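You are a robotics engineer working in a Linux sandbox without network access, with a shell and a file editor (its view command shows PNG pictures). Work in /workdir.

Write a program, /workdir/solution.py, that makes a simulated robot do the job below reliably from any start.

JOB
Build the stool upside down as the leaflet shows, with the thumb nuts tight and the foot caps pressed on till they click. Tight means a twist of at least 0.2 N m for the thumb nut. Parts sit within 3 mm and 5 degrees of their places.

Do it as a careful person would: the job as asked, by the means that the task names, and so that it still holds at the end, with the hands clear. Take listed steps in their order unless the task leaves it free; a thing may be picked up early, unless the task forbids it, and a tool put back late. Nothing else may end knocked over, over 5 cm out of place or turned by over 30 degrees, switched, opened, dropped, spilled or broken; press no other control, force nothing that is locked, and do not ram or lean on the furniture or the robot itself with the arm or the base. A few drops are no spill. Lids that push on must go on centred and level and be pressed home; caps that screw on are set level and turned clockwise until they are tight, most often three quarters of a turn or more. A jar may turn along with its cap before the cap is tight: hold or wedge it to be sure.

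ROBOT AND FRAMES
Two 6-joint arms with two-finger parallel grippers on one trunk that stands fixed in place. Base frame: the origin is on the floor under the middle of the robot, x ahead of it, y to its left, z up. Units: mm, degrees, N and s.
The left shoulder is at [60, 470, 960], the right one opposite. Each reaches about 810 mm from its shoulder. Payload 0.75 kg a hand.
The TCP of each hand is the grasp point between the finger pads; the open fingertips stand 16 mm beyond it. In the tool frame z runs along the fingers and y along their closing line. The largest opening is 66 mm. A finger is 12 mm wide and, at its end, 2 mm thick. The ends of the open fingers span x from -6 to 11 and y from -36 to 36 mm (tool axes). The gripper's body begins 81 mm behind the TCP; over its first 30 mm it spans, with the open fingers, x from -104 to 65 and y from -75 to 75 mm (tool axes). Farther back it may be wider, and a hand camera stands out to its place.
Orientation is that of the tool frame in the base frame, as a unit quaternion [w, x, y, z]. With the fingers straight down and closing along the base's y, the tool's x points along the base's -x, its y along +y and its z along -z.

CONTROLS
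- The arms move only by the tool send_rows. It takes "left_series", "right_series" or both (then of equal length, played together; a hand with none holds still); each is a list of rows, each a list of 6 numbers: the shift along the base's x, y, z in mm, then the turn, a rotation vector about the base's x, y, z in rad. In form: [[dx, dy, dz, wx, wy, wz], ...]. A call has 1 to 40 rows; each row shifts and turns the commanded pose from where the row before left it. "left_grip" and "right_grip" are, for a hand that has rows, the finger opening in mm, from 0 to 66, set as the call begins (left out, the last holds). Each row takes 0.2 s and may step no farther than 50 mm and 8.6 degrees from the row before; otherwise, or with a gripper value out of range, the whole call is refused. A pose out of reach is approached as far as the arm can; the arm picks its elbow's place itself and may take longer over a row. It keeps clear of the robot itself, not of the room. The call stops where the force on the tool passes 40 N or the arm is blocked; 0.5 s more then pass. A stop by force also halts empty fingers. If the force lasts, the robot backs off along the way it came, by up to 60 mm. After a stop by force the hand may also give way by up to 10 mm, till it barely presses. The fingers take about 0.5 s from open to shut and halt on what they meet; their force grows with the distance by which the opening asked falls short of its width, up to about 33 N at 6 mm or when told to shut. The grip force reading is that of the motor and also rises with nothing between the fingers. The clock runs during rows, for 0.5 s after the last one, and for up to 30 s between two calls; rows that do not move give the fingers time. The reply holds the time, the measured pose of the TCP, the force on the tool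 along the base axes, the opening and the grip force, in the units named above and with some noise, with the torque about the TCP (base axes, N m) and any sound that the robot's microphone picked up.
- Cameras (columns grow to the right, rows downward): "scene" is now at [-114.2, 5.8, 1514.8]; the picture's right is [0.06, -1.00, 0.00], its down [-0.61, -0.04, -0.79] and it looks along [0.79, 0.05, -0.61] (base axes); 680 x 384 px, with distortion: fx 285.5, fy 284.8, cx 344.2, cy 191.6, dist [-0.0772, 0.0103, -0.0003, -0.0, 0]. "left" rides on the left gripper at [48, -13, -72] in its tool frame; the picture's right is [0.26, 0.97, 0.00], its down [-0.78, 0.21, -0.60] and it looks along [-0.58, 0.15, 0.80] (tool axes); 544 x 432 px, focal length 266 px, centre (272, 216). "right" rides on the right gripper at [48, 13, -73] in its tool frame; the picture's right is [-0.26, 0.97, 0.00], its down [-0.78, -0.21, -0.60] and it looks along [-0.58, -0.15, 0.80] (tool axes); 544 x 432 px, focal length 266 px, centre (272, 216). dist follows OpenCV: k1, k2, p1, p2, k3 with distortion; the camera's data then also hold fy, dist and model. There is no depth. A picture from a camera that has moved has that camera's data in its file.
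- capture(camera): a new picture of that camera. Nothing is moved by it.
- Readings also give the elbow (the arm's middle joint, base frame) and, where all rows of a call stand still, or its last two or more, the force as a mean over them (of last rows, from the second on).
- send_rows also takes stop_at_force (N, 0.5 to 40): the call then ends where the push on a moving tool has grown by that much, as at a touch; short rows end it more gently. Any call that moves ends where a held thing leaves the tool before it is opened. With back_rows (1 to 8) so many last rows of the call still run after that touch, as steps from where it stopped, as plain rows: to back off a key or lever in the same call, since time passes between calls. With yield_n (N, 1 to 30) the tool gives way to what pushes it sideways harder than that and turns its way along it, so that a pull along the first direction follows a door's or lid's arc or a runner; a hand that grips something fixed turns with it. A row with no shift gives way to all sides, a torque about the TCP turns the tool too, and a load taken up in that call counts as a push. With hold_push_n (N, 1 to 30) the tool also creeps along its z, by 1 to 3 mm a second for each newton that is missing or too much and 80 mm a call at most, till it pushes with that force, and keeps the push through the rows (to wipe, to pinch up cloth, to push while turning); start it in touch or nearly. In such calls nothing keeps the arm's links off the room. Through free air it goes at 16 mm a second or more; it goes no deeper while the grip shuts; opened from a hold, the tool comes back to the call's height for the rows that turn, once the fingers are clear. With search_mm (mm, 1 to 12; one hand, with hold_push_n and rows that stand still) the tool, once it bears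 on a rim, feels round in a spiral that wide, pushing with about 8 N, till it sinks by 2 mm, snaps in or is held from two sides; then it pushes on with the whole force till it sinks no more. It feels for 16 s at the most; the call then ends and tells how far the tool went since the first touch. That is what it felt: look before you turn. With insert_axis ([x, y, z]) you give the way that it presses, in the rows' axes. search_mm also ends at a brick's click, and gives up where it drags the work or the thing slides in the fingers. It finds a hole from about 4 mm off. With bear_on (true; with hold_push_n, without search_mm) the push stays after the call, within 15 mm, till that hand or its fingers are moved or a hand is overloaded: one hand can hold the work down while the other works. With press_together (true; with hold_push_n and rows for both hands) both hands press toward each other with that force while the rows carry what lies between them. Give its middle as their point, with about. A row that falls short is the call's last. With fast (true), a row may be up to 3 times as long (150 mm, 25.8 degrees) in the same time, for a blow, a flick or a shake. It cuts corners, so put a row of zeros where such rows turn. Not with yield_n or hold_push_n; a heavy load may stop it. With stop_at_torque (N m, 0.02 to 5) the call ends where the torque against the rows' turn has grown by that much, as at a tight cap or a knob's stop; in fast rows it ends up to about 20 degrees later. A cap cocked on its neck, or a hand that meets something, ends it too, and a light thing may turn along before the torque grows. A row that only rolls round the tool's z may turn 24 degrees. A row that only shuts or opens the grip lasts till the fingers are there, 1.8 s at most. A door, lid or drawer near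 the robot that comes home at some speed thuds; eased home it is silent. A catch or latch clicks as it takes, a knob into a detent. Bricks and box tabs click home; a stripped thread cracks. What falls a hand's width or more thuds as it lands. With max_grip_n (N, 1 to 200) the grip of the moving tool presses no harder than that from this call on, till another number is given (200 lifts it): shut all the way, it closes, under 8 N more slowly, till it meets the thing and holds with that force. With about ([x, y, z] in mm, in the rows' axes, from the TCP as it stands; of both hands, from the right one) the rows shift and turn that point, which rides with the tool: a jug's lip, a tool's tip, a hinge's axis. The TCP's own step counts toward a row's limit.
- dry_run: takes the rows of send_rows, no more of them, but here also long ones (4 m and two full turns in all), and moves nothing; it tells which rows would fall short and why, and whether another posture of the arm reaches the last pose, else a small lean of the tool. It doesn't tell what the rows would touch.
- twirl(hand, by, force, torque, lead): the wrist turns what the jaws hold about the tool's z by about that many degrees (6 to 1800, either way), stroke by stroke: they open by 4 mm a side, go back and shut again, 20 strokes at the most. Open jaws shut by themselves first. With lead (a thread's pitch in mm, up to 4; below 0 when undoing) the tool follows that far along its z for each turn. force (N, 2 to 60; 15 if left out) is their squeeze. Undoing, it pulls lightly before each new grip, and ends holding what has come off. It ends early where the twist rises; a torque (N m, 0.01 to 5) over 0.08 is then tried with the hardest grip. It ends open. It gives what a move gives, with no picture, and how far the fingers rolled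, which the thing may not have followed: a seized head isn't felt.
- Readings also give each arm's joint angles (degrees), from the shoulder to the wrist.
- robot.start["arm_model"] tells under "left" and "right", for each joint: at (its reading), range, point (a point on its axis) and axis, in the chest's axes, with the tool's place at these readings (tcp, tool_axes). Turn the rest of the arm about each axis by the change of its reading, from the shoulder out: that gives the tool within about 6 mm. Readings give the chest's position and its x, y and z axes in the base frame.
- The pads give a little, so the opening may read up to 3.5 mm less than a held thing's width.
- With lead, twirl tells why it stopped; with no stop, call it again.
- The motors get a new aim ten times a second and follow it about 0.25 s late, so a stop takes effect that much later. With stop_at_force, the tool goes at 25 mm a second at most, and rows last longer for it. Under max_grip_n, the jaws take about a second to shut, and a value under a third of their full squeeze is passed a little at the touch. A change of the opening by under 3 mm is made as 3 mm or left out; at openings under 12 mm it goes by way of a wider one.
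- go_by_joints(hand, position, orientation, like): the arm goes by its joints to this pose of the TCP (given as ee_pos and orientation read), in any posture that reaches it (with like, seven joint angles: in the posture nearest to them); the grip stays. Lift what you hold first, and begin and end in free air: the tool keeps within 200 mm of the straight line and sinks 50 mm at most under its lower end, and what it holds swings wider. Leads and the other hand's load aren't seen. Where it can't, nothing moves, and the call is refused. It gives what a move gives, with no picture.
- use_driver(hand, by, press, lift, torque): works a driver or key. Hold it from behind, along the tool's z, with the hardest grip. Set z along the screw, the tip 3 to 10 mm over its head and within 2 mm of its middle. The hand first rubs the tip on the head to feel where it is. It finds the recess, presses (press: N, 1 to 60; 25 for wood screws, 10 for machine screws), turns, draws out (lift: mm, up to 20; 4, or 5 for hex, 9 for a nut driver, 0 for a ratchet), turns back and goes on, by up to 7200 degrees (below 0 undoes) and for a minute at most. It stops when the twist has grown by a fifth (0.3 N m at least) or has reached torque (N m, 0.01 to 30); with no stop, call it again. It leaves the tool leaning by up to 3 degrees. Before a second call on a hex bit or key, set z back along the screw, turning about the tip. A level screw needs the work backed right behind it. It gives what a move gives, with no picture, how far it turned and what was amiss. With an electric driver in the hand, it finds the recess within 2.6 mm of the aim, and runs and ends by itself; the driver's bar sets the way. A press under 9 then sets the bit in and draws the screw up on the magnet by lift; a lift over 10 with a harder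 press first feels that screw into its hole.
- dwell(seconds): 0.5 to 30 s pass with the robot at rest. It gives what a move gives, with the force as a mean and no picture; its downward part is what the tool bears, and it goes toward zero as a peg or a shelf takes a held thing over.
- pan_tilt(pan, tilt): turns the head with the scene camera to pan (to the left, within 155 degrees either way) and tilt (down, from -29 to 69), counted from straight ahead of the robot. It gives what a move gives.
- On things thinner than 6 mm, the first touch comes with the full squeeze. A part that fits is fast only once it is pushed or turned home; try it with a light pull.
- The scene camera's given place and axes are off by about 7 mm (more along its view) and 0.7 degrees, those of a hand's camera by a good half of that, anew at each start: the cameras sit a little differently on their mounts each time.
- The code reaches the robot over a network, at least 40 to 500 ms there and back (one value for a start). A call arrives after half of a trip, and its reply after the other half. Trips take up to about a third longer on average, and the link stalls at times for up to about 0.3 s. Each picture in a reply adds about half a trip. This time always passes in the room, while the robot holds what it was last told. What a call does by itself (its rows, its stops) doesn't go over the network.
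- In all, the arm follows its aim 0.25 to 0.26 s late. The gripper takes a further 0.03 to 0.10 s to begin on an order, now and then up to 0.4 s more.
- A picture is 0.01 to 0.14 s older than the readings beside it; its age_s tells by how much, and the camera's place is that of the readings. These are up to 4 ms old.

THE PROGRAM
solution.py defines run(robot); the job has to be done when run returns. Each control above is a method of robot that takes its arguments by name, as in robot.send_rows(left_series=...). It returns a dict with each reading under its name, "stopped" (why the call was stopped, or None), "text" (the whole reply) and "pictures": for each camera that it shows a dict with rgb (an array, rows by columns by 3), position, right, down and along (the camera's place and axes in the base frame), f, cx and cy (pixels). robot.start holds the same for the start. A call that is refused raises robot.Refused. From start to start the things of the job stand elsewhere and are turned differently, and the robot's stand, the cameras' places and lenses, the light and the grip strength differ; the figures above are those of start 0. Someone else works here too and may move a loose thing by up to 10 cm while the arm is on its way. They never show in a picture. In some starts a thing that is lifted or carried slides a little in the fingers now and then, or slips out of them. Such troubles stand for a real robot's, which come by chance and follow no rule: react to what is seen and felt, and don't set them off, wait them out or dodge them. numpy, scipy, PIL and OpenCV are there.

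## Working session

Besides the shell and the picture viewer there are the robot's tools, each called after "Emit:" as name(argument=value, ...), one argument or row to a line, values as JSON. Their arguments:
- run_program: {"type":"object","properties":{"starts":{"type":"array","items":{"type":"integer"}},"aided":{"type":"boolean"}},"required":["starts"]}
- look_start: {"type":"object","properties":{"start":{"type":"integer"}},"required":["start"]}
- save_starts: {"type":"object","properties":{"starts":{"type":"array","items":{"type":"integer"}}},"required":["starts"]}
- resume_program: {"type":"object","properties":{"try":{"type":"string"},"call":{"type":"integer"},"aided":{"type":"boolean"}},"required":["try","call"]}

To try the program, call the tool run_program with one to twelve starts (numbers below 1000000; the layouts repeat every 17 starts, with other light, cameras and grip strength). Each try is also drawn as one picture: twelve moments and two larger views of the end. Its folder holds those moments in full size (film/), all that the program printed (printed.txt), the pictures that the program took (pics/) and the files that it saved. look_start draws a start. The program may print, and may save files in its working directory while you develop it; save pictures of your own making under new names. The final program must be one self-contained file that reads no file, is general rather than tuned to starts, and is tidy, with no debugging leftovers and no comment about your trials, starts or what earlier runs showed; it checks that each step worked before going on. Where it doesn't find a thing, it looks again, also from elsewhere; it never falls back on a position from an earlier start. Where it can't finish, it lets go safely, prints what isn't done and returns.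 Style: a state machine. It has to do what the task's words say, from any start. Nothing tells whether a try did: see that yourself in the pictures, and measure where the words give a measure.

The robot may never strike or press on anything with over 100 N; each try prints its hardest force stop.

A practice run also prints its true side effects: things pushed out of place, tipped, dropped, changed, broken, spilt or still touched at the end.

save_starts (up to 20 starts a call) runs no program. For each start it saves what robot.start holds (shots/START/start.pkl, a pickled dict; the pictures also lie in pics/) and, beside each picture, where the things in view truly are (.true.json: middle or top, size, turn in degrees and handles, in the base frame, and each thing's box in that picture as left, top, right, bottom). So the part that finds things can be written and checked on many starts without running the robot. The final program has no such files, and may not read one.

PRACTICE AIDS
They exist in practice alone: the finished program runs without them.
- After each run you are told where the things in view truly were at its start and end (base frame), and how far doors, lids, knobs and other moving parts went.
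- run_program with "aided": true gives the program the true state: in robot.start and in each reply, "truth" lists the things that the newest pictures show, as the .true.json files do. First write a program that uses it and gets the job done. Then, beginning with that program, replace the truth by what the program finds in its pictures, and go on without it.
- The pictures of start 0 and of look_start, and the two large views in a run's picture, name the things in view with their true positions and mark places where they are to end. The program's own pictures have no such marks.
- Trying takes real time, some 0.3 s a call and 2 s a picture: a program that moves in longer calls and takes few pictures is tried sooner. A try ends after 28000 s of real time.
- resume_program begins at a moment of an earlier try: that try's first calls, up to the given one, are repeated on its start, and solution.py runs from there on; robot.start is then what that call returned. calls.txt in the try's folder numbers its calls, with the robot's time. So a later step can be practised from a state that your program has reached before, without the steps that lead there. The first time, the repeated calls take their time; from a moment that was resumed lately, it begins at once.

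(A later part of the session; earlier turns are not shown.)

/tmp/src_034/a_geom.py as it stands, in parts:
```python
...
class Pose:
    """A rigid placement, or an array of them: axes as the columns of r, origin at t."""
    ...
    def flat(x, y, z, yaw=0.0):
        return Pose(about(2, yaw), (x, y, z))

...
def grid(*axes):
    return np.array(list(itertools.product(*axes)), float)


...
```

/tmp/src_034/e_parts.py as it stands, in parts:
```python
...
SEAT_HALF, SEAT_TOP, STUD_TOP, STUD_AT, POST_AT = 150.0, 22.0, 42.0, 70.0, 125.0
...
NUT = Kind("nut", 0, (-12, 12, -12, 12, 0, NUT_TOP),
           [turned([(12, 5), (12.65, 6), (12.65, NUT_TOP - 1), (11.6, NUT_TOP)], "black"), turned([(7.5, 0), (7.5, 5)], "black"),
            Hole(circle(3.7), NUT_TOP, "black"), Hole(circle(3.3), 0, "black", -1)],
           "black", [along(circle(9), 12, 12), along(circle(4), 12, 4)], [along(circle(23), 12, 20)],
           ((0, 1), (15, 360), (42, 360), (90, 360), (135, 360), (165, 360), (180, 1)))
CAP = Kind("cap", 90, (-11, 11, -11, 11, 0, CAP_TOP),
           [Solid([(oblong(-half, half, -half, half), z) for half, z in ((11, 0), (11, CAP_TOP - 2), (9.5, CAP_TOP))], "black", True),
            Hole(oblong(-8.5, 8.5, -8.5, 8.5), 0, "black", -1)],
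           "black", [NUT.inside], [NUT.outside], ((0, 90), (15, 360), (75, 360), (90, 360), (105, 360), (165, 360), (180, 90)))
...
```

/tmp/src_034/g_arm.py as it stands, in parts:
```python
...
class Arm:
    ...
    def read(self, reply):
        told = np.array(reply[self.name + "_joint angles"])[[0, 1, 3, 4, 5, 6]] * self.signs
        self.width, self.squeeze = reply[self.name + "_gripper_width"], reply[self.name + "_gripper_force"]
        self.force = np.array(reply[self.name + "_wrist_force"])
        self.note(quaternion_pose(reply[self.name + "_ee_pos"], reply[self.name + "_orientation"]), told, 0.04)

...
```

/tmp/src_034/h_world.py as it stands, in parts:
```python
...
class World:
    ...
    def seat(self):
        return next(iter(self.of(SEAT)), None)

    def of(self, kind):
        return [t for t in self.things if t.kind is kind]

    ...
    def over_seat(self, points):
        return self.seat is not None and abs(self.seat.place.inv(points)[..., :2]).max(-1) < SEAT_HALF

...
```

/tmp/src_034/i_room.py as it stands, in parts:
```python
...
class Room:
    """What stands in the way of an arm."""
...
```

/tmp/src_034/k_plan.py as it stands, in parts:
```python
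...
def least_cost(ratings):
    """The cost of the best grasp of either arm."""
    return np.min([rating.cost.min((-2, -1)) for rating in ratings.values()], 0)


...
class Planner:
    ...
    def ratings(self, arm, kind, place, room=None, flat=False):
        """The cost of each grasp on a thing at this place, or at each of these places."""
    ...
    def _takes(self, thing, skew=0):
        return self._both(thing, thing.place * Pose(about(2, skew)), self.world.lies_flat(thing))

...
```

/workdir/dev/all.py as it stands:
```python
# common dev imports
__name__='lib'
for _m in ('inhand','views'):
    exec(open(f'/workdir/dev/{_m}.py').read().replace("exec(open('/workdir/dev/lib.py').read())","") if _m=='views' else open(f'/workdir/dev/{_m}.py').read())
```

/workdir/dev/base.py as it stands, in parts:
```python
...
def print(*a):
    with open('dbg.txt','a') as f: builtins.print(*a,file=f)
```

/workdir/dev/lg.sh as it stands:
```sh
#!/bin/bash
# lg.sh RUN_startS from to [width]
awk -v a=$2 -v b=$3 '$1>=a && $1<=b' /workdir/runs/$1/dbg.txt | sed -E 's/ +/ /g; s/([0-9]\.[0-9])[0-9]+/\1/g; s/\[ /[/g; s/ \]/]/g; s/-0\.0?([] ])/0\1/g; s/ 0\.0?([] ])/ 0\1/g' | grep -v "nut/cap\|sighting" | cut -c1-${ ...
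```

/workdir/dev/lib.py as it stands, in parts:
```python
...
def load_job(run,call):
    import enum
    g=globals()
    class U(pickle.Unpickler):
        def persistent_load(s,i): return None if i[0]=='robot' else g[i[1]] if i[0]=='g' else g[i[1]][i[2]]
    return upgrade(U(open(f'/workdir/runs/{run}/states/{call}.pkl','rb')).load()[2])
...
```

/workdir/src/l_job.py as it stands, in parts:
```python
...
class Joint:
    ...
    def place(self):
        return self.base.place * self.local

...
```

```bash
cd /workdir; cat > dev/rm.py <<'E'
exec(open('/workdir/dev/all.py').read())
job=load_job(sys.argv[1],int(sys.argv[2])); W=job.world; P=job.planner
for t in list(W.things):
    if t.loose and t.kind.small: W.things.remove(t)
room=Room.of(W)
xs=np.arange(230,800,20); ys=np.arange(420,-301,-20)
print('seat',W.seat.place.t)
def m(kind,yaw):
    pts=grid(xs,ys,[740.]); pts[:,2]+=SEAT_TOP*W.over_seat(pts)
    out=[]
    for p in pts:
        pl=Pose.flat(*p,yaw); out.append(least_cost({a:P.ratings(a,kind,pl,room,True) for a in job.arms}))
    return np.reshape(out,(len(xs),len(ys))),pts.reshape(len(xs),len(ys),3)
c,pts=m(NUT,0)
for i in range(len(xs))[::-1]:
    print('%4d '%xs[i]+''.join(('#' if v>80 else '*' if v>40 else '+' if v>20 else ':' if v>10 else '.')+('_' if W.over_seat(pts[i,j]) else ' ') for j,v in enumerate(c[i])))
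print('     '+''.join('%-10d'%y for y in ys[::5]))
E
time python3 dev/rm.py 034_start205 1101
```

```text
seat [418.77  73.01 740.5 ]
 790 + + + + + + * # # # # # # # # # # # # # # # # # # # # # # # # # # # # # * 
 770 : : : : : + + + + * # # # # # # # # # # # # # # # # # # # # # # # # # + + 
 750 . . : : : : : : : + + # # # # # # # # # # # # # # # # # # # # # # # * : : 
 730 . . . . . . . : : : : # # # # # # # # # # # # # # # # # # # # # # * : . . 
 710 . . . . . . . . . . : + # # # * * # # # # # # # # # * # # # # # # * . . . 
 690 . . . . . . . . . . . + * * * * * * # # # # # # # # * * * # * # * * . . . 
 670 . . . . . . . . . . . . . * * * * * # # # # # # # * # + + * + * * . . . . 
 650 . . . . . . . . . . . . . + : : : : : + + # # * # : : . . . . . . . . . . 
 630 . . . . . . . . . . . . . : + : : : : : + + * * : : . . . . . . . . . . . 
 610 . . . . . . . . . . . . . : + . . . . : : + + * : . . . . . . . . . . . . 
 590 . . . . . . . . . . . . : + : . . . . : : + * * + + . . . . . . . . . . . 
 570 . . . . . . . . . . . + * * + + . : + + * + :_+_*_* . . . . . . . . . . . 
 550 . . . . . . . . . . ._:_+_+_+_._._._._:_:_+_+_._._* . . . . . . . . . . . 
 530 . . . . . . . . . . ._:_:_._._._._._._._._._._+_._+ . . . . . . . . . . . 
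 510 . . . . . . . . . . ._._+_._._._._._._._._._._._._+ . . . . . . . . . . . 
 490 . . . . . . . . . . ._._._._._._._._._._._._._._._+ . . . . . . . . . . . 
 470 . . . . . . . . . . ._._._._._._._._._._._._._._._+ . . . . . . . . . . . 
 450 . . . . . . . . . . ._._._._._._._._._._._._._._._+ . . . . . . . . . . . 
 430 . . . . . . . . . . ._._._._._._._._._._._._._._._+ . . . . . . . . . . . 
 410 . . . . . . . . . . ._._._._._._._._._._._._._._._+ . . . . . . . . . . . 
 390 . . . . . . . . . . ._._._._._._._._._._._._._._._+ . . . . . . . . . . . 
 370 . . . . . . . . . . ._._._._._._._._._._._._._._._* . . . . . . . . . . . 
 350 . . . . . . . . . . ._._._._._._._._._._._._._._._+ . . . . . . . . . . . 
 330 . . . . . . . . . . ._._._._._._._._._._._._._._._+ . . . . . . . . . . . 
 310 . . . . . . . . . . ._._+_._._._._._._._._._._+_._+ . . . . . . . . . . . 
 290 . . . . . . . . . . ._._._._._._._._._._._._._._:_* . . . . . . . . . . . 
 270 . . . . . . . . . . ._:_+_:_._._._._._._._._# # * + . . . . . . . . . . . 
 250 . . . . . . . . . . : * + + . . . . . . . . . . . . . . . . . . . . . . . 
 230 . . . . . . . . . . . + + . . . . . . . . . . . + . . . . . . . . . . . . 
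     420       320       220       120       20        -80       -180      -280      
real	1m33.088s
user	1m32.605s
sys	0m5.715s
```

```bash
cd /workdir; cat src/j_cell.py
```

```text
# ---------------------------------------------------------------- moving and looking

FINE = spread((0.4, 0.4, 1.5), 0.8)
CREEP = {small: np.r_[shift, 0.1, shift, np.radians([0.3, 1, 0.3])] for small, shift in ((False, 0.4), (True, 0.2))}


class Cell:
    """The robot, its moves and its pictures."""

    def __init__(self, robot):
        self.robot, self.world = robot, World()
        self.belief = self.world.belief
        self.arms = [Arm(name, robot.start, self.belief) for name in SIDES]
        self.head, self.heard, self.picture, self.support = None, "", None, {}

    def take_in(self, reply):
        for arm in self.arms:
            arm.read(reply)
        self.heard += "".join(line for line in reply["text"].splitlines() if line.startswith("heard"))
        return reply

    def heard_click(self):
        return "snap" in self.heard or "click" in self.heard

    def aim_anew(self, arm, q=None):
        """Sets the arm's command outright, by default so that it rests where it is."""
        q = arm.q if q is None else q
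        arm.aim = q - arm.band(q)[0]
        tool = Links(arm.shoulder, arm.aim).tool
        x, y, z, w = Rotation.from_matrix(tool.r).as_quat().tolist()
        self.take_in(self.robot.go_by_joints(hand=arm.name, position=tool.t.tolist(), orientation=[w, x, y, z],
                                             like=np.insert(arm.aim * arm.signs, 2, 0).tolist()))

    def play(self, arm, rows, grip=None, **options):
        """Sends rows to one arm and returns the reply."""
        if grip is not None:
            options[arm.name + "_grip"] = float(np.clip(grip, 0, 66))
        for first in range(0, len(rows), 40):
            reply = self.take_in(self.robot.send_rows(**{arm.name + "_series": rows[first:first + 40]}, **options))
            if reply["stopped"] or "out of reach" in reply["text"]:
                reply["stopped"] = reply["stopped"] or "out of reach"
                self.aim_anew(arm)
                break
        return reply

    def send(self, arm, aims, grip=None):
        """Leads the command through these aims."""
        stopped = self.play(arm, arm.rows(aims), grip)["stopped"]
        if stopped and "blocked" in stopped and arm.load > 3 and not arm.sliding and arm.burden(arm.q) > arm.strength - 0.8:
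            arm.strength = min(arm.strength, arm.burden(arm.q) - 0.3)
        if stopped:
            raise Upset(stopped)

    def follow(self, arm, path, grip=None, free=True):
        """Takes the joints through these angles, one set for each row."""
        path = arm.within_strength(path)
        if past_ends(np.array(path), -1).any():
            raise NoWay("out of reach")
        aims = arm.aims_along(path)
        before = ([arm.q] + path)[max(len(path) - 3, 0)]
        arm.ripple[:], arm.parked = 0, False
        self.send(arm, aims + aims[-1:], grip)
        dbg("  follow", arm.name[0], len(path), "miss", arm.q - path[-1], "F", arm.force)  #DBG
        if free and abs(arm.q - path[-1]).max() > 4:
            self.aim_anew(arm)
            raise Upset("the arm was held up")
        if free:
            arm.learn(before + arm.q - path[-1] if len(path) > 1 else before, 0.25)

    def nudge(self, arm, shift, free=True):
        """Shifts the command without turning it, which the motors follow more finely."""
        before = arm.q
        aim = solve_joints(arm.shoulder, Links(arm.shoulder, arm.aim).tool.shifted(shift), arm.aim)
        if np.isnan(aim).any():
            raise NoWay("out of reach")
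        self.send(arm, [aim, aim])
        if free:
            arm.learn(before, 0.0)

    def line(self, arm, goal, step=20.0, grip=None, free=True):
        """Moves the tool straight to this pose, easing in at the end."""
        start, q, path = arm.place, arm.q, []
        twist = goal.minus(start)
        count = int(1.5 * max(np.linalg.norm(twist[:3]) / step, np.linalg.norm(twist[3:]) * 250 / step)) + 1
        for share in np.sin(np.arange(1, count + 1) / count * np.pi / 2):
            q = arm.joints_for(start.nudged(twist * share), q)
            path.append(q)
        self.follow(arm, path, grip, free)

    def slide(self, arm, goal):
        """Slides what the arm holds, a little at a time, over the table, which bears the weight that the shoulder cannot."""
        start, twist = arm.held.place, goal.minus(arm.held.place)
        count, arm.sliding = int(max(np.linalg.norm(twist[:3]) / 35, np.linalg.norm(twist[3:]) / 0.3)) + 1, True
        try:
            for step in range(1, count + 1):
                self.line(arm, start.nudged(twist * step / count).shifted(Z) * arm.held.pose.inv, 9, free=False)
                self.look(arm)
        finally:
            arm.sliding = False

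    def travel(self, arm, goal, grip=None):
        """Takes the tool to this pose round whatever is in the way, with the other arm parked."""
        for other in self.arms:
            if other is not arm:
                self.park(other)
        self.follow(arm, Route(self.world, arm, goal, grip).path(), grip)

    def park(self, arm):
        if not arm.parked:
            self.follow(arm, Route(self.world, arm, Pose(about(2, 20 * arm.side) @ DOWN, (300, 600 * arm.side, 1060))).path())
            arm.parked = True

    def steer(self, arm, frame, move, tolerance, free=True):
        """Makes a small move with a frame on the tool."""
        now = arm.place * frame
        shift, expected = arm.shift_for(now.t, move, tolerance)
        if not free or abs((expected - move) / tolerance).max() < 0.85:
            self.nudge(arm, shift, free)
            dbg("  nudge", D(move), "by", shift, "exp", D(expected), "got", D((arm.place * frame).minus(now)))  #DBG
        else:
            rates = arm.true_links(arm.q)[0].rates(now.t) / tolerance[:, None]
            turns = np.linalg.solve(rates.T @ rates + 0.5 * np.eye(6), rates.T @ (move / tolerance))
            if turns[1] < 0 and arm.pinned(arm.q):
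                rates[:, 1] = 0
                turns = np.linalg.solve(rates.T @ rates + 0.5 * np.eye(6), rates.T @ (move / tolerance))
            self.follow(arm, [arm.q + turns])
            dbg("  joints", D(move), "got", D((arm.place * frame).minus(now)))  #DBG

    def settle(self, arm, frame, goal, tolerance, tries=5):
        """Brings a frame on the tool to its goal, unless it comes to bear on something."""
        for _ in range(tries):
            miss = goal.minus(arm.place * frame)
            if np.all(abs(miss) < tolerance) or miss[2] < 0 and arm.bears:
                break
            self.steer(arm, frame, miss, tolerance)

    def feel_in(self, arm, frame, goal, depth):
        """Sinks the mouth of a hole over what is to go into it, whose top is at the goal. Tells whether it seems to be in."""
        touches = 0
        for _ in range(16):
            now = arm.place * frame
            move = np.r_[goal.t - now.t, 0, 0, 0]
            height, aside, pent = -move[2], np.linalg.norm(move[:2]), arm.pent_up(now.t)[2]
            dbg("  feel", D(now.minus(goal)), "pent", arm.pent_up(now.t))  #DBG
            touches += height < 0.3 or pent < -1.5 and height < 2
            if height < -depth or touches > 5:
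                break
            if pent < -1.5 and height < 1.2 or pent < -4:
                move[2] = min(-3 - pent, 0)
            elif aside > (0.6 if height > 0.3 else 1.4):
                move[2] = -max(0.4 * (height - 1), 0.3)
            else:
                move[2] = -height - 4
            self.steer(arm, frame, move, FINE, free=False)
        return height < -depth

    def search_in(self, arm, force):
        """Lets the arm feel round for the way in, and press down with this force. Tells whether it found it."""
        stopped = self.play(arm, [[0.0] * 6] * 3, hold_push_n=force, search_mm=4, insert_axis=[0, 0, -1])["stopped"]
        if not stopped:
            self.aim_anew(arm)
        return bool(stopped)

    def lower(self, arm, frame, goal, press=0.0):
        """Lowers a frame on the tool to its goal, or till so much of the way is pent up, or till it sinks no more."""
        heights = [np.inf] * 5
        for _ in range(14):
            now = arm.place * frame
            move = np.r_[goal.t - now.t, 0, 0, 0]
            height, pent = -move[2], -arm.pent_up(now.t)[2]
            dbg("  lower", D(now.minus(goal)), "pent", arm.pent_up(now.t), "F", arm.force)  #DBG
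            stalled = heights[-3 if height < 2.5 else -5] - height < 0.6
            if stalled or pent > (press if height < 1.5 else press + 5) or height < (-2.5 if press else 0.8):
                break
            heights.append(height)
            move[2] = -np.clip(max(height, 0) + 1.3 * press - pent, 1.5, 7)
            self.steer(arm, frame, move, FINE, free=False)

    def push(self, arm, point, force):
        """Presses straight down with a point of the tool, from where the arm stands."""
        arm.load, arm.load_at = -force, point
        middle, slack = arm.band(arm.q)
        arm.load = 0.0
        aim = arm.q - middle + slack * (0, 0.5, 0, 0, 0, 0)
        self.send(arm, [arm.aim + (aim - arm.aim) * share for share in (0.4, 0.7, 1, 1)])

    def grip(self, arm, width):
        self.send(arm, [arm.aim] * 3, width)

    def look(self, arm, reach=400.0):
        """Takes a picture with the hand's camera and learns from it. Returns the support of the things in it."""
        picture = arm.develop(self.robot.capture(camera=arm.name)["pictures"][arm.name])
        before = arm.place, arm.held and arm.held.pose  #DBG
        if arm.held:
            self.belief.loosen(arm.held, CREEP[arm.held.kind.small], GRIP)
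        support = self.world.study(picture, arm.camera, reach)
        if arm.held and support.get(arm.held, 1) < (0.3 if arm.held.kind in (NUT, CAP) else 0.55):
            support[arm.held] = self.world.find_in_hand(picture, arm, HANDLING[arm.held.kind].play, support[arm.held])
        dbg("  look", arm.name[0], D(arm.place.minus(before[0])), " ".join("%s %.2f" % (t.kind.name[:4], s) for t, s in support.items()), *(("| held", support.get(arm.held), D(arm.held.pose.minus(before[1]))) if arm.held else ()))  #DBG
        dbg_look(self, picture, list(support), support)  #DBG
        self.picture, self.support = picture, support
        return support

    def overlook(self):
        """Takes a picture of the whole table with the head's camera and learns from it."""
        if self.head is None:
            self.take_in(self.robot.pan_tilt(pan=0, tilt=52))
        picture = Picture(self.robot.capture(camera="scene")["pictures"]["scene"])
        if self.head is None:
            self.head = Thing(picture.given)
            self.belief.add(self.head, spread(5, 0.5))
            self.world.chart(picture)
        picture.pose = self.head.place
        for arm in self.arms:
            links = arm.true_links(arm.q)[0]
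            block = grid(*[(-1, 1)] * 3)
            for ends, radius in (((links.shoulder, links.elbow), 55), ((links.elbow, links.wrist), 45)):
                picture.cover(picture.blocked, np.vstack([end + radius * block for end in ends]))
            picture.cover(picture.blocked, arm.place(np.vstack([grid((-104, 65), (-75, 75), (-200, -80)), grid([3], (-40, 40), [16])])))
        support = self.world.study(picture, self.head, 1500)
        dbg("  overlook", " ".join("%s %.2f" % (t.kind.name[:4], s) for t, s in support.items()))  #DBG
        dbg_look(self, picture, list(support), support)  #DBG
        return picture
```

```bash
cd /workdir; bash dev/lg.sh 034_start210 415 445 200; echo; bash dev/lg.sh 034_start218 176 192 200
```

```text
 415 644.0 follow r 5 miss [0.0 -0.3 0.3 -0.1 -0.3 0.1] F [3. 6.4 -0.7]
 415 644.0 === CHECK cpu 69 05:00:20
 416 644.0 look r [0 0.1 0.1 0 0 0] seat 0.8 leg 0.5 stra 0.2 cap 0.5 wash 0.8 leg 0.7
 416 644.0 CHECK washer 0.8 [0.6 0.9 0 -1.6 0.9 0]
 416 644.0 === CHOOSE cpu 69 05:00:21
 416 644.0 direct washer [379.9 -166.4 738.3] -> [500.1 90.9 770.4] right 74.5 apart 4.4
 416 644.0 === PICK cpu 71 05:00:23
 416 644.0 PICK washer [379.9 -166.4 738.3] right cost 5.3 tilt 5 to [347.9 26.0 762.2] spot
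 416 644.0 route r to [372.1 -166.4 799.1] q [47. 28. 103. -6. 45. -128.] length 512 least gap 25.1
 417 652.6 follow r 16 miss [-0.1 -0.2 0.6 -0.3 -0.7 0] F [0.9 0.4 1.]
 418 652.6 look r [0.0 0 0 0 0 0] seat 0.9 wash 0.6 leg 0.7 stra 0.5 wash 0.5 wash 0.9
 419 654.6 follow r 4 miss [-0.1 -0.1 0.1 0.1 -0.1 -0.1] F [-1.7 -2.2 0.9]
 420 654.6 look r [0.1 0 0 0.0 0 0.0] seat 1.0 wash 0.8 leg 0.6 wash 0.9
 421 656.2 follow r 2 miss [0.1 -0.1 0.1 0 0.0 0.4] F [-1.8 -2.9 1.7]
 422 656.2 look r [0.0 0 0 0 0 0] seat 0.8 wash 0.8 wash 0.9
 423 657.5 nudge [-0.1 -0.3 -1.9 -0.1 0 0.5] by [0.4 0.4 -1.7] exp [-0.2 -0.2 -1.9 0 0 0] got [-0.4 1.1 -1.5 0 0 0]
 424 658.6 nudge [0.2 -1.5 -0.3 0 0 0.6] by [2.6 -2.3 5.2] exp [0.3 -1.5 0 -0.2 0.1 0.2] got [1.0 -1.5 0 0 0 0.1]
 425 659.6 nudge [-0.7 0 -0.4 0 0 0.4] by [-2.3 2. 0.6] exp [-0.7 0 0 0 0 0] got [-0.5 1.1 0.2 0 0. 0]
 426 660.7 nudge [-0.2 -1.0 -0.6 0 0 0.5] by [2.1 -1.9 2.1] exp [-0.2 -0.9 0 -0.2 0.1 0] got [0. 0 0 0. 0 0.0]
 427 661.7 nudge [-0.2 -0.9 -0.7 0 0 0.4] by [0.2 -0.4 1.9] exp [-0.2 -0.9 0 -0.1 0.1 0] got [-0.5 -1.3 0 -0.2 0.2 0]
 427 661.7 lower [-0.6 -0.3 3.6 -0.3 0.3 -0.3] pent [0. 0 0.] F [-1. 0.1 -0.6]
 428 662.8 nudge [0.6 0.3 -6.2 0 0. 0] by [-3.8 -4.9 -11.1] exp [0.5 0.2 -2.8 0.8 -0.6 0] got [0.3 0 -1.2 0.6 -0.6 0]
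 428 662.8 lower [-0.2 -0.4 2.4 0.3 -0.3 -0.4] pent [0.8 0.5 -0.1] F [-2. 1.5 11.2]
 429 663.8 nudge [0.2 0.4 -4.9 0 0. 0] by [3.2 3.6 -5.0] exp [0.3 0.3 -4.8 -0.2 0.2 0] got [0.2 0.1 0 0 0 -0.1]
 429 663.8 lower [0 -0.3 2.3 0.4 -0.3 -0.6] pent [0.9 0.8 -4.8] F [-10.6 -6.4 14.4]
 430 664.9 nudge [0.0 0.3 -1.5 0 0. 0] by [0.0 0.3 -1.5] exp [0.2 0.2 -1.5 0 0 0] got [0.0 0.2 0 0 0 0]
 430 664.9 lower [0.0 -0.1 2.2 0.3 -0.2 -0.6] pent [0.8 1. -6.2] F [-12.8 -8.8 20.3]
 431 665.9 nudge [0 0.1 -1.5 0 0. 0] by [0 0.1 -1.5] exp [0.0 0 -1.5 0 0 0] got [0.1 0.1 0 0.0 0 -0.1]
 431 665.9 lower [0.1 0 2.3 0.3 -0.2 -0.7] pent [0.7 0.9 -7.7] F [-15.7 -11.2 24.1]
 432 666.8 >> send_rows ['stopped in row 1 (right hand): the force on the tool passed its limit at 42 N (the readings are from after the stop); the commanded pose is now the measured one']
 433 667.6 UPSET PICK Upset('stopped in row 1 (right hand): the force on the tool passed its limit at 42 N (the readings are from after the stop); the commanded pose is now the measured one')
 433 667.6 === REGROUP cpu 72 05:00:40
 436 672.6 follow r 7 miss [0.0 0 -0.2 0 0.1 -0.2] F [-0.4 0.5 -2.]
 437 672.6 found again washer [381.2 -167.5 738.7] -> washer [384.9 -167.6 740.4] 0 0.1 0.8 0.8
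 437 672.6 look r [0.0 -0.3 0 0 0 0] seat 0.9 wash 0.6 leg 0.6 stra 0.4 nut 0.7 wash 0.8
 437 672.6 === CHOOSE cpu 72 05:00:44
 437 672.6 direct washer [384.9 -167.6 740.4] -> [500.1 90.9 770.4] right 38.8 apart 4.3
 437 672.6 === PICK cpu 74 05:00:46
 437 672.6 PICK washer [384.9 -167.6 740.4] right cost 5.1 tilt 0 to [307.8 27.4 762.2] spot
 437 672.6 route r to [387.9 -167.6 801.7] q [44. 31. 96. -1. 53. 44.] length 350 least gap 26.1
 438 681.8 follow r 11 miss [0 0 0 0.2 0.2 -0.3] F [-2.8 -2.4 0.9]
 439 681.8 look r [0.0 0 0.1 0 0 0.0] seat 0.8 wash 0.9 leg 0.8 wash 0.8
 440 683.8 follow r 4 miss [0 0.1 -0.1 0 0.0 -0.1] F [-0.1 0 1.1]
 441 683.8 look r [0.0 0 0.1 0 0 0] seat 0.9 wash 0.7 leg 0.9 wash 0.8
 442 685.5 follow r 2 miss [0 0.1 0 0 0.1 0.2] F [-0.4 0.3 1.9]
 443 685.5 look r [0 0 0 0. 0 0] seat 1.0 wash 0.5 leg 1.0 wash 0.8
 443 685.5 lower [-0.1 -0.5 3.3 -0.1 0 -0.6] pent [0 0 -0.2] F [-0.4 0.3 1.9]
 444 686.9 nudge [0.1 0.5 -5.6 0 0. 0] by [3.1 3.6 -2.6] exp [0.1 0.5 -5.5 -0.3 0.3 0] got [0 0.9 -2.6 -0.2 0.3 0]
 444 686.9 lower [-0.2 0.4 0.7 -0.4 0.3 -0.6] pent [-1.0 -1.0 -3.0] F [-7. -7. 8.5]
 445 688.3 gripped washer 18.7 28.7 [0.7 2.5 0.5 -0.2 0.2 -0.6]

 176 275.7 nudge [0.9 -0.6 4.0 0 -0.2 0.1] by [0.1 3.2 4.0] exp [0.8 -0.4 4.0 0 0 -0.2] got [1.5 -0.8 2.4 0 0 0]
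 177 276.7 nudge [-0.5 0.2 1.6 0 -0.2 0.1] by [-1.2 4.5 1.6] exp [-0.4 0.1 1.6 0 0 -0.3] got [-1.4 3.1 -0.1 -0.1 0.1 0]
 178 277.7 nudge [0.8 -2.9 1.8 0 -0.3 0.2] by [2.6 -5.9 1.8] exp [1.2 -2.8 1.5 -0.1 0.1 0] got [1.2 -2.3 1.9 -0.1 0.1 0]
 179 279.1 gripped leg 15.8 28.3 [0.5 0 -0.2 -0.2 0.5 -0.1]
 180 281.3 follow r 6 miss [0.1 0.8 -0.8 -1.1 0.2 0.7] F [12.1 3.8 -6.6]
 181 281.3 look r [0.2 -0.2 0.2 0 0 0] leg 0.5 nut 0.8 | held 0.5 [11.5 0.9 16.0 0.4 8.6 -0.5]
 182 283.9 follow r 7 miss [0.2 1.4 -0.6 -0.9 0.1 0.9] F [13.8 4.7 -8.2]
 183 283.9 in hand 0 -> 0.3 [45.8 0.5 45.8 -0.5 26.3 0.3]
 183 283.9 look r [-0.4 -0.3 0 0 0 0] leg 0 nut 0.6 | held 0 [0 0 0. 0 0. 0]
 184 286.1 >> send_rows ['stopped in row 6 (right hand): the arm was blocked; the commanded pose is now the measured one']
 185 286.9 UPSET PICK Upset('stopped in row 6 (right hand): the arm was blocked; the commanded pose is now the measured one')
 185 286.9 === REGROUP cpu 24 04:53:01
 186 286.9 in hand 0.1 -> 0.2 [-43.1 -4.2 12.7 2.1 -7.5 0]
 186 286.9 look r [0. 0 0. 0 0. 0] leg 0.1 | held 0.1 [0. 0 0 0 0 0]
 186 286.9 route r to [707.3 -327.5 903.3] q [23. 53. 49. -51. 57. -103.] length 248 least gap -24.6
 187 290.3 follow r 5 miss [-0.3 0 0 -0.4 -0.2 0.5] F [-0.8 -1.2 -8.5]
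 187 290.3 === SET_DOWN cpu 25 04:53:05
 187 290.3 route r to [707.3 -327.5 903.3] q [23. 53. 49. -51. 57. -103.] length 113 least gap 5.5
 188 292.6 follow r 6 miss [0 0.3 -0.2 -0.4 0 0.1] F [-6.6 -2.8 -7.]
 189 292.6 look r [0.0 0 0.2 0 0.0 0] leg 0.8 leg 0.7 nut 0.7 | held 0.8 [-8.3 -0.5 -7.3 -0.5 -5.2 0.4]
 190 294.8 follow r 5 miss [0.1 -0.1 -0.2 0.2 0 0.0] F [3. 2.2 -7.8]
 190 294.8 lower [4.2 4.5 8.2 0.3 -0.2 0] pent [0. 0 0] F [3. 2.2 -7.8]
 191 295.8 nudge [-4.2 -4.5 -7. 0 0. 0] by [-0.2 -6.8 0.4] exp [-3.9 -4.3 -9.4 -0.3 0.7 0.3] got [-2.9 -1.8 -5.9 -0.5 0.3 0.7]
 191 295.8 lower [1.3 2.6 2.3 -0.1 0.1 0.7] pent [0.6 -3.1 0] F [2.5 4.7 -4.9]
 192 296.8 nudge [-1.3 -2.6 -2.3 0 0. 0] by [0 -2.1 1.6] exp [-1.2 -2.6 -2.5 -0.1 0.3 0] got [-0.1 -0.2 0.1 0 0 0.1]
 192 296.8 lower [1.2 2.4 2.4 -0.1 0.1 0.8] pent [0.9 -4.7 -0.1] F [5.3 5.2 -5.7]
```

```bash
cd /workdir; cat src/g_arm.py | sed -n 1,250p
```

```text
# ---------------------------------------------------------------- an arm with its hand and camera

GRIP = np.array([3.0, 0.0, 14.0])
FINGER_EDGES = [((8.13, 2.34, 16), (17.41, 22.43, -30), 0.5, 16), ((8, 0, 16.3), (-1, 0, 16.3), 0.85, 6),
                ((-1.79, 0, 16), (-25.75, 6.71, -50), 0.95, 20)]
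FINGER_HULLS = [np.array([(8.2, 0, 16.3), (-1.9, 0, 16.3), (8.2, 2.3, 16.3), (-1.9, 2.3, 16.3), (-30, 7.9, -62), (-19, 34, -62),
                          (17.4, 22.4, -30), (21, 3.8, -21), (20, 8, -62), (20, 34, -62)]),
                np.array([(x, y, z) for x, z in ((20, -38), (26, -41), (30, -46), (32, -52), (29, -66), (0, -66)) for y in (7, 25)])]
OFFSETS, BASE, FLEX, WRIST, LOCAL = slice(0, 6), slice(6, 12), slice(12, 18), slice(18, 24), slice(24, 30)
LOCAL_SPREAD = spread(0.6, 0.12)
USUAL_LOADS = np.array([0, 6.5, 3.4, 0, 0.15, 0])
STIFFNESS = np.array([1.7, 3.0, 4.5, 1.0, 1.5, 0.5])
MOST_LAG = 6.3
SHIFT_GRID = np.array(list(itertools.product(range(-4, 5), repeat=3)))


def quaternion_pose(position, q):
    return Pose(Rotation.from_quat([q[1], q[2], q[3], q[0]]).as_matrix(), position)


class Arm:
    """Knows where the hand truly is from the readings, and makes up for the friction of the joints."""

    def __init__(self, name, start, belief):
        self.name, self.side, self.belief = name, SIDES[name], belief
        self.shoulder = np.array([60.0, 470.0 * self.side, 960.0])
        self.signs = np.array([-self.side, 1, 1, -self.side, 1, -self.side])
        self.errors = np.zeros(30)
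        belief.add(self, np.r_[1.8, 1.2, 1.2, 4, 3, 5, spread(2.5, 0.2, 0.01), 0, 0.15, 0.3, 1.5, 1.5, 0, spread(0.8, 0.2), LOCAL_SPREAD])
        self.q = None
        self.read(start)
        self.aim = self.q.copy()
        self.bias, self.ripple = np.zeros((2, 6))
        self.load, self.load_at, self.strength = 0.0, GRIP, 10.3
        picture = Picture(start["pictures"][name])
        self.cast = picture.cast
        self.given_mount = quaternion_pose(start[name + "_ee_pos"], start[name + "_orientation"]).inv * picture.given
        self.camera = Thing(self.given_mount, self)
        belief.add(self.camera, np.zeros(6))
        self.held, self.parked, self.sliding = None, False, False

    # readings

    def read(self, reply):
        told = np.array(reply[self.name + "_joint angles"])[[0, 1, 3, 4, 5, 6]] * self.signs
        self.width, self.squeeze = reply[self.name + "_gripper_width"], reply[self.name + "_gripper_force"]
        self.force = np.array(reply[self.name + "_wrist_force"])
        self.note(quaternion_pose(reply[self.name + "_ee_pos"], reply[self.name + "_orientation"]), told, 0.04)

    def note(self, tool, told, sigma):
        """Takes the joint angles from a reading of the tool's pose and a coarser one of their own."""
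        links = Links(self.shoulder, told)
        scale = 1 / spread(0.06, 0.035)
        rows = np.vstack([links.rates(links.tool.t) * scale[:, None], np.eye(6) / sigma])
        q = told + np.linalg.lstsq(rows, np.r_[tool.minus(links.tool) * scale, np.zeros(6)], rcond=None)[0]
        if self.q is not None:
            kept = math.exp(-np.linalg.norm((q - self.q) * (1, 1, 0.7, 0.5, 0.5, 0.3)) / 20)
            self.belief.fade(self.block[LOCAL], LOCAL_SPREAD, kept)
            self.errors[LOCAL] *= kept
        self.q = q
        self.correct(0)

    # the true pose

    def correct(self, change):
        if np.any(change) or np.isscalar(change):
            self.errors += change
            self.place = self.true_pose(self.q)

    def true_links(self, q):
        loads = Links(self.shoulder, q).loads() - USUAL_LOADS
        return Links(self.shoulder, q + self.errors[OFFSETS] + self.errors[FLEX] * loads), loads

    def true_pose(self, q):
        base = Pose(None, self.shoulder).nudged(self.errors[BASE]) * Pose(None, -self.shoulder)
        return (base * self.true_links(q)[0].tool * Pose().nudged(self.errors[WRIST])).nudged(self.errors[LOCAL])

    def rates(self, point, size):
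        links, loads = self.true_links(self.q)
        joints, lever = links.rates(point), point - self.place.t
        rates = np.zeros((6, size))
        rates[:, self.block] = np.c_[joints, carried(np.eye(3), point - self.shoulder), joints * loads,
                                     carried(self.place.r, lever), carried(np.eye(3), lever)]
        return rates

    def joints_for(self, tool, near):
        """The readings at which the tool truly has this pose."""
        offsets, goal = self.errors[OFFSETS], tool
        for _ in range(3):
            near = solve_joints(self.shoulder, goal, None if near is None else near + offsets) - offsets
            if past_ends(near, 0):
                raise NoWay("out of reach")
            goal = goal.nudged(tool.minus(self.true_pose(near)))
        return near

    # the camera

    def finger_points(self):
        points, tangents = [], []
        for side, (a, b, share, count) in itertools.product((1, -1), FINGER_EDGES):
            a, b = ((np.array(p) + (0, self.width / 2, 0)) * (1, side, 1) for p in (a, b))
            points.append(a + (b - a) * np.linspace(0.06, share, count)[:, None])
            tangents.append(np.tile(unit(b - a), (count, 1)))
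        return np.vstack(points), np.vstack(tangents)

    def find_mount(self, picture):
        """Finds where the camera sits on the hand from the outline of the fingers. Returns how well that fits."""
        points, tangents = self.finger_points()
        inner = np.c_[np.full(len(points), 5.0), np.sign(points[:, 1]) * (self.width / 2 + 4), np.minimum(points[:, 2], 10) - 3]

        def outline(mount):
            pixels = picture.project(points, mount)
            normals = unit((picture.project(points + 0.01 * tangents, mount) - pixels)[:, ::-1] * (1, -1))
            return pixels, normals * -np.sign(np.sum(normals * (picture.project(inner, mount) - pixels), 1))[:, None]

        pixels, normals = outline(self.given_mount)
        shown = picture.shows(pixels, 10)
        shifts = np.array(list(itertools.product(np.arange(-14.0, 15), repeat=3)))
        tried = picture.project(points[shown] - shifts[:, None], self.given_mount)
        dark = picture.shade("dark", 1.5)
        contrast = read_at(dark, tried - 2 * normals[shown]) - read_at(dark, tried + 2 * normals[shown])
        error = np.r_[shifts[np.argmax(np.clip(contrast, 0, 0.5).sum(1) - 0.01 * np.sum(shifts ** 2, 1))], 0, 0, 0]
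        for reach in (7, 4, 2.5):
            pixels, normals = outline(self.given_mount.nudged(error))
            shift, weight = picture.seek(pixels, normals, np.ones(len(pixels), bool), "dark", reach)
            pixels = pixels + normals * shift[:, None]

            def misfit(e):
                off = np.sum((picture.project(points, self.given_mount.nudged(e)) - pixels) * normals, 1)
                return np.r_[off * np.sqrt(weight) * 8 / reach, e / spread(6.0, 0.3)]

            error = optimize.least_squares(misfit, error, loss="soft_l1", x_scale=spread(1.0, 0.3)).x
        self.camera.pose = self.given_mount.nudged(error)
        return np.mean((abs(shift) < 1) & (weight > 0.2))

    def develop(self, data):
        """A picture from the hand's camera, placed where it truly was taken and with the fingers masked."""
        picture = Picture(data, self.cast)
        self.cast = picture.cast
        self.note(picture.given * self.given_mount.inv, self.q, 1.0)
        self.mask_fingers(picture, self.width)
        return picture

    def mask_fingers(self, picture, width):
        picture.pose = self.camera.place
        for hull, side in itertools.product(FINGER_HULLS, (1, -1)):
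            picture.cover(picture.blocked, self.place((hull + (0, width / 2, 0)) * (1, side, 1)))

    # friction and strength

    @property
    def bears(self):
        """Whether the hand bears down on something."""
        return self.force[2] + self.load > 7.5

    def burden(self, q):
        links = Links(self.shoulder, q)
        return links.burden(self.load, links.tool(self.load_at))

    def pinned(self, q):
        """Whether the shoulder can only hold and lower its load in this posture, not raise it."""
        return (self.burden(q) > self.strength) & (not self.sliding)

    def within_strength(self, path):
        """The path with the elbow doing the lifting wherever the shoulder cannot."""
        made = [self.q]
        for q in path:
            made.append(with_shoulder_at(self.shoulder, q, made[-1][1]) if q[1] < made[-1][1] and self.pinned(made[-1]) else q)
        return made[1:]

    def band(self, q):
        """For each joint, where it comes to rest relative to its aim: the middle and half the width."""
        links = Links(self.shoulder, q)
        own = links.loads()[1]
        extra = links.moments(links.tool(self.load_at)) * self.load
        middle = np.array([0, 0.55 + 0.13 * own, 0.3, 0, 0, 0]) + extra / STIFFNESS + self.bias
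        return middle, np.array([0.17, 0.3 + 0.125 * own, 0.4, 0.12, 0.2, 0.15]) + abs(extra) * (0, 0.125, 0.07, 0.1, 0.1, 0)

    def strain(self):
        """Where each joint stands relative to the middle of its band, and the band's half width."""
        middle, slack = self.band(self.q)
        return self.q - self.aim - middle - self.ripple, slack

    def at_rest(self, rest, slack):
        """The nearest place in its band at which each joint can stand."""
        return np.clip(rest, -slack, slack + (0, 9 * self.pinned(self.q), 0, 0, 0, 0))

    def pent_up(self, point):
        """How far this point would move if nothing held it."""
        rest, slack = self.strain()
        return Links(self.shoulder, self.q).rates(point)[:3] @ (self.at_rest(rest, slack) - rest)

    def aims_along(self, path):
        """Aims that take the joints through these angles."""
        rest, slack = self.strain()
        aims, before, push = [], self.q, -np.clip(rest / slack, -1, 1) * (abs(rest) < 1.5 * slack)
        if self.pinned(self.q):
            push[1] = min(push[1], 0)
        for q in path:
            moved = abs(q - before) > 0.3 * np.minimum(slack, 0.5)
            push = np.where(moved, np.sign(q - before), push)
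            before = np.where(moved, q, before)
            middle, slack = self.band(q)
            aims.append(q - middle + push * slack)
        return aims

    def shift_for(self, point, wanted, scale):
        """The plain shift of the command that comes nearest to the wanted move of a point, and the move it gives."""
        links = Links(self.shoulder, self.q)
        rates, to_joints = links.rates(point), np.linalg.inv(links.rates(links.tool.t))[:, :3]
        rest, slack = self.strain()
        rest, best = self.at_rest(rest, slack), wanted[:3]
        for step in (1.6, 0.5, 0.15):
            shifts = best + step * SHIFT_GRID
            turns = shifts @ to_joints.T
            moves = (self.at_rest(rest - turns, slack) - rest + turns) @ rates.T
            wound_up = beyond(self.q[1] - self.aim[1] - turns[:, 1], MOST_LAG, 0.1)
            k = np.argmin(np.sum(((moves - wanted) / scale) ** 2, 1) + 0.01 * np.sum(shifts ** 2, 1) + wound_up)
            best = shifts[k]
        return best, moves[k]

    def learn(self, before, rate):
        """After a move through free air, a joint that was just moving stands at the edge of its band."""
        rest, slack = self.strain()
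        moving = abs(self.q - before) > 0.25 * np.minimum(slack, 0.6)
        miss = rest - np.where(moving, -np.sign(self.q - before) * slack, self.at_rest(rest, slack))
        lasting = rate * np.clip(miss, -0.8, 0.8)
        self.bias += lasting
        self.ripple += miss - lasting

    def rows(self, aims):
        """The rows that lead the command through these aims, cut up where a step is too long."""
        rows = []
        for aim in aims:
            for count in itertools.count(1):
                poses = [Links(self.shoulder, self.aim + (aim - self.aim) * k / count).tool for k in range(count + 1)]
                steps = np.array([b.minus(a) for a, b in zip(poses, poses[1:])])
                if np.all(np.linalg.norm(steps[:, :3], axis=1) < 49) and np.all(np.linalg.norm(steps[:, 3:], axis=1) < 0.148):
                    break
            rows += steps.tolist()
            self.aim = aim
        return rows
```

```bash
cd /workdir; cat > /tmp/t.py <<'E'
exec(open('/workdir/dev/all.py').read())
job=load_job('034_start205',1101); W=job.world; P=job.planner
cap=[t for t in W.of(CAP) if t.loose][0]
print(cap.place.t,cap.place.yaw)
for s in range(-45,46,5): print(s, '%.1f'%least_cost(P._takes(cap,s)),end=' | ')
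E
python3 /tmp/t.py
```

```text
[621.41 143.64 740.74] 8.492163030328946
-45 117.4 | -40 36.1 | -35 103.5 | -30 126.0 | -25 77.3 | -20 39.3 | -15 16.3 | -10 13.4 | -5 19.3 | 0 171.3 | 5 66.6 | 10 12.0 | 15 13.0 | 20 20.4 | 25 36.3 | 30 138.8 | 35 236.1 | 40 322.2 | 45 117.4 | 
```

```bash
cd /workdir; cat > /tmp/t.py <<'E'
import pickle,numpy as np
T=pickle.load(open('/workdir/dev/truth.pkl','rb'))
print(type(T), list(T)[:20])
k=list(T)[0]; print(T[k] if not isinstance(T[k],dict) else {a:(b if len(str(b))<150 else str(b)[:150]) for a,b in T[k].items()})
E
python3 /tmp/t.py | cut -c1-1500
```

```text
<class 'dict'> [0, 1, 2, 3, 4, 5, 6, 7, 8, 9, 10, 11, 12, 13, 14, 15, 16]
[{'name': 'stool seat', 'centre': [608.0, 68.0, 761.0], 'size': [300.0, 300.0, 42.0], 'yaw': 87.0, 'tilt': 0, 'foot_top_z': [740.0, 782.0], 'box': [288, 204, 379, 273]}, {'name': 'tie strap', 'centre': [506.0, 343.0, 756.0], 'size': [170.0, 24.0, 5.0], 'yaw': -67.0, 'tilt': 0, 'foot_top_z': [754.0, 759.0], 'box': [231, 241, 281, 260]}, {'name': 'tie strap', 'centre': [556.0, 364.0, 756.0], 'size': [170.0, 24.0, 5.0], 'yaw': -67.0, 'tilt': 0, 'foot_top_z': [754.0, 759.0], 'box': [230, 231, 278, 248]}, {'name': 'gold stool leg', 'centre': [711.0, 535.0, 829.0], 'size': [96.0, 96.0, 178.0], 'yaw': -58.0, 'tilt': 0, 'foot_top_z': [740.0, 918.0], 'box': [203, 184, 237, 222]}, {'name': 'washer', 'centre': [478.0, -139.0, 759.0], 'size': [20.0, 20.0, 2.0], 'yaw': -97.0, 'tilt': 0, 'foot_top_z': [758.0, 760.0]}, {'name': 'gold stool leg', 'centre': [774.0, 348.0, 829.0], 'size': [96.0, 96.0, 178.0], 'yaw': -116.0, 'tilt': 0, 'foot_top_z': [740.0, 918.0], 'box': [252, 173, 287, 214]}, {'name': 'washer', 'centre': [471.0, -189.0, 759.0], 'size': [20.0, 20.0, 2.0], 'yaw': -97.0, 'tilt': 0, 'foot_top_z': [758.0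, 760.0]}, {'name': 'gold stool leg', 'centre': [702.0, -210.0, 829.0], 'size': [96.0, 96.0, 178.0], 'yaw': -89.0, 'tilt': 0, 'foot_top_z': [740.0, 918.0], 'box': [398, 197, 424, 231]}, {'name': 'washer', 'centre': [465.0, -238.0, 759.0], 'size': [20.0, 20.0, 2.0], 'yaw': -97.0, 'tilt': 0, 'foot_top_z': [758.0, 760.0]}, {'name': 'gold stool leg', 'centre': [556.0, -425.0, 829.0], '
```

```bash
cd /workdir; cat > /tmp/t.py <<'E'
import pickle,numpy as np
T=pickle.load(open('/workdir/dev/truth.pkl','rb'))
for k,L in T.items():
    s=[t for t in L if t['name']=='stool seat'][0]
    sm=[t for t in L if t['name'] in('thumb nut','foot cap')]
    d=lambda t: max(abs(t['centre'][0]-min(s['centre'][0],440)),abs(t['centre'][1]-s['centre'][1]))-150
    print(k,'seat',s['centre'][:2],len(sm),[(t['name'][-3:],*map(int,t['centre'][:2])) for t in sm if t['centre'][0]>600 or d(t)<60])
E
python3 /tmp/t.py | cut -c1-400
```

```text
0 seat [608.0, 68.0] 6 [('nut', 710, -331), ('cap', 407, 220)]
1 seat [430.0, 100.0] 7 []
2 seat [550.0, 50.0] 7 [('cap', 384, 232), ('nut', 357, -64)]
3 seat [430.0, 37.0] 5 []
4 seat [499.0, -70.0] 5 [('cap', 645, 420), ('cap', 728, 298), ('nut', 611, -471)]
5 seat [450.0, 100.0] 5 [('nut', 265, 37), ('cap', 336, 305), ('cap', 424, 281)]
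6 seat [422.0, 26.0] 5 [('cap', 330, 219)]
7 seat [461.0, 42.0] 5 [('cap', 277, 97), ('nut', 271, 4), ('nut', 297, -152)]
8 seat [485.0, -12.0] 8 [('cap', 293, 192), ('nut', 268, -164), ('cap', 564, 180)]
9 seat [508.0, -26.0] 5 [('nut', 309, -180)]
10 seat [501.0, 29.0] 5 [('cap', 651, 254), ('nut', 276, 15)]
11 seat [504.0, -69.0] 7 [('cap', 463, 124), ('nut', 580, -270)]
12 seat [457.0, -22.0] 5 [('nut', 678, -294), ('nut', 262, -135)]
13 seat [500.0, -50.0] 5 []
14 seat [528.0, -59.0] 5 [('nut', 689, -271)]
15 seat [513.0, -53.0] 5 [('nut', 268, -156), ('cap', 668, 293)]
16 seat [450.0, 100.0] 8 [('nut', 635, -192), ('cap', 472, 287), ('cap', 334, 305), ('nut', 588, -97), ('cap', 283, 292)]
```

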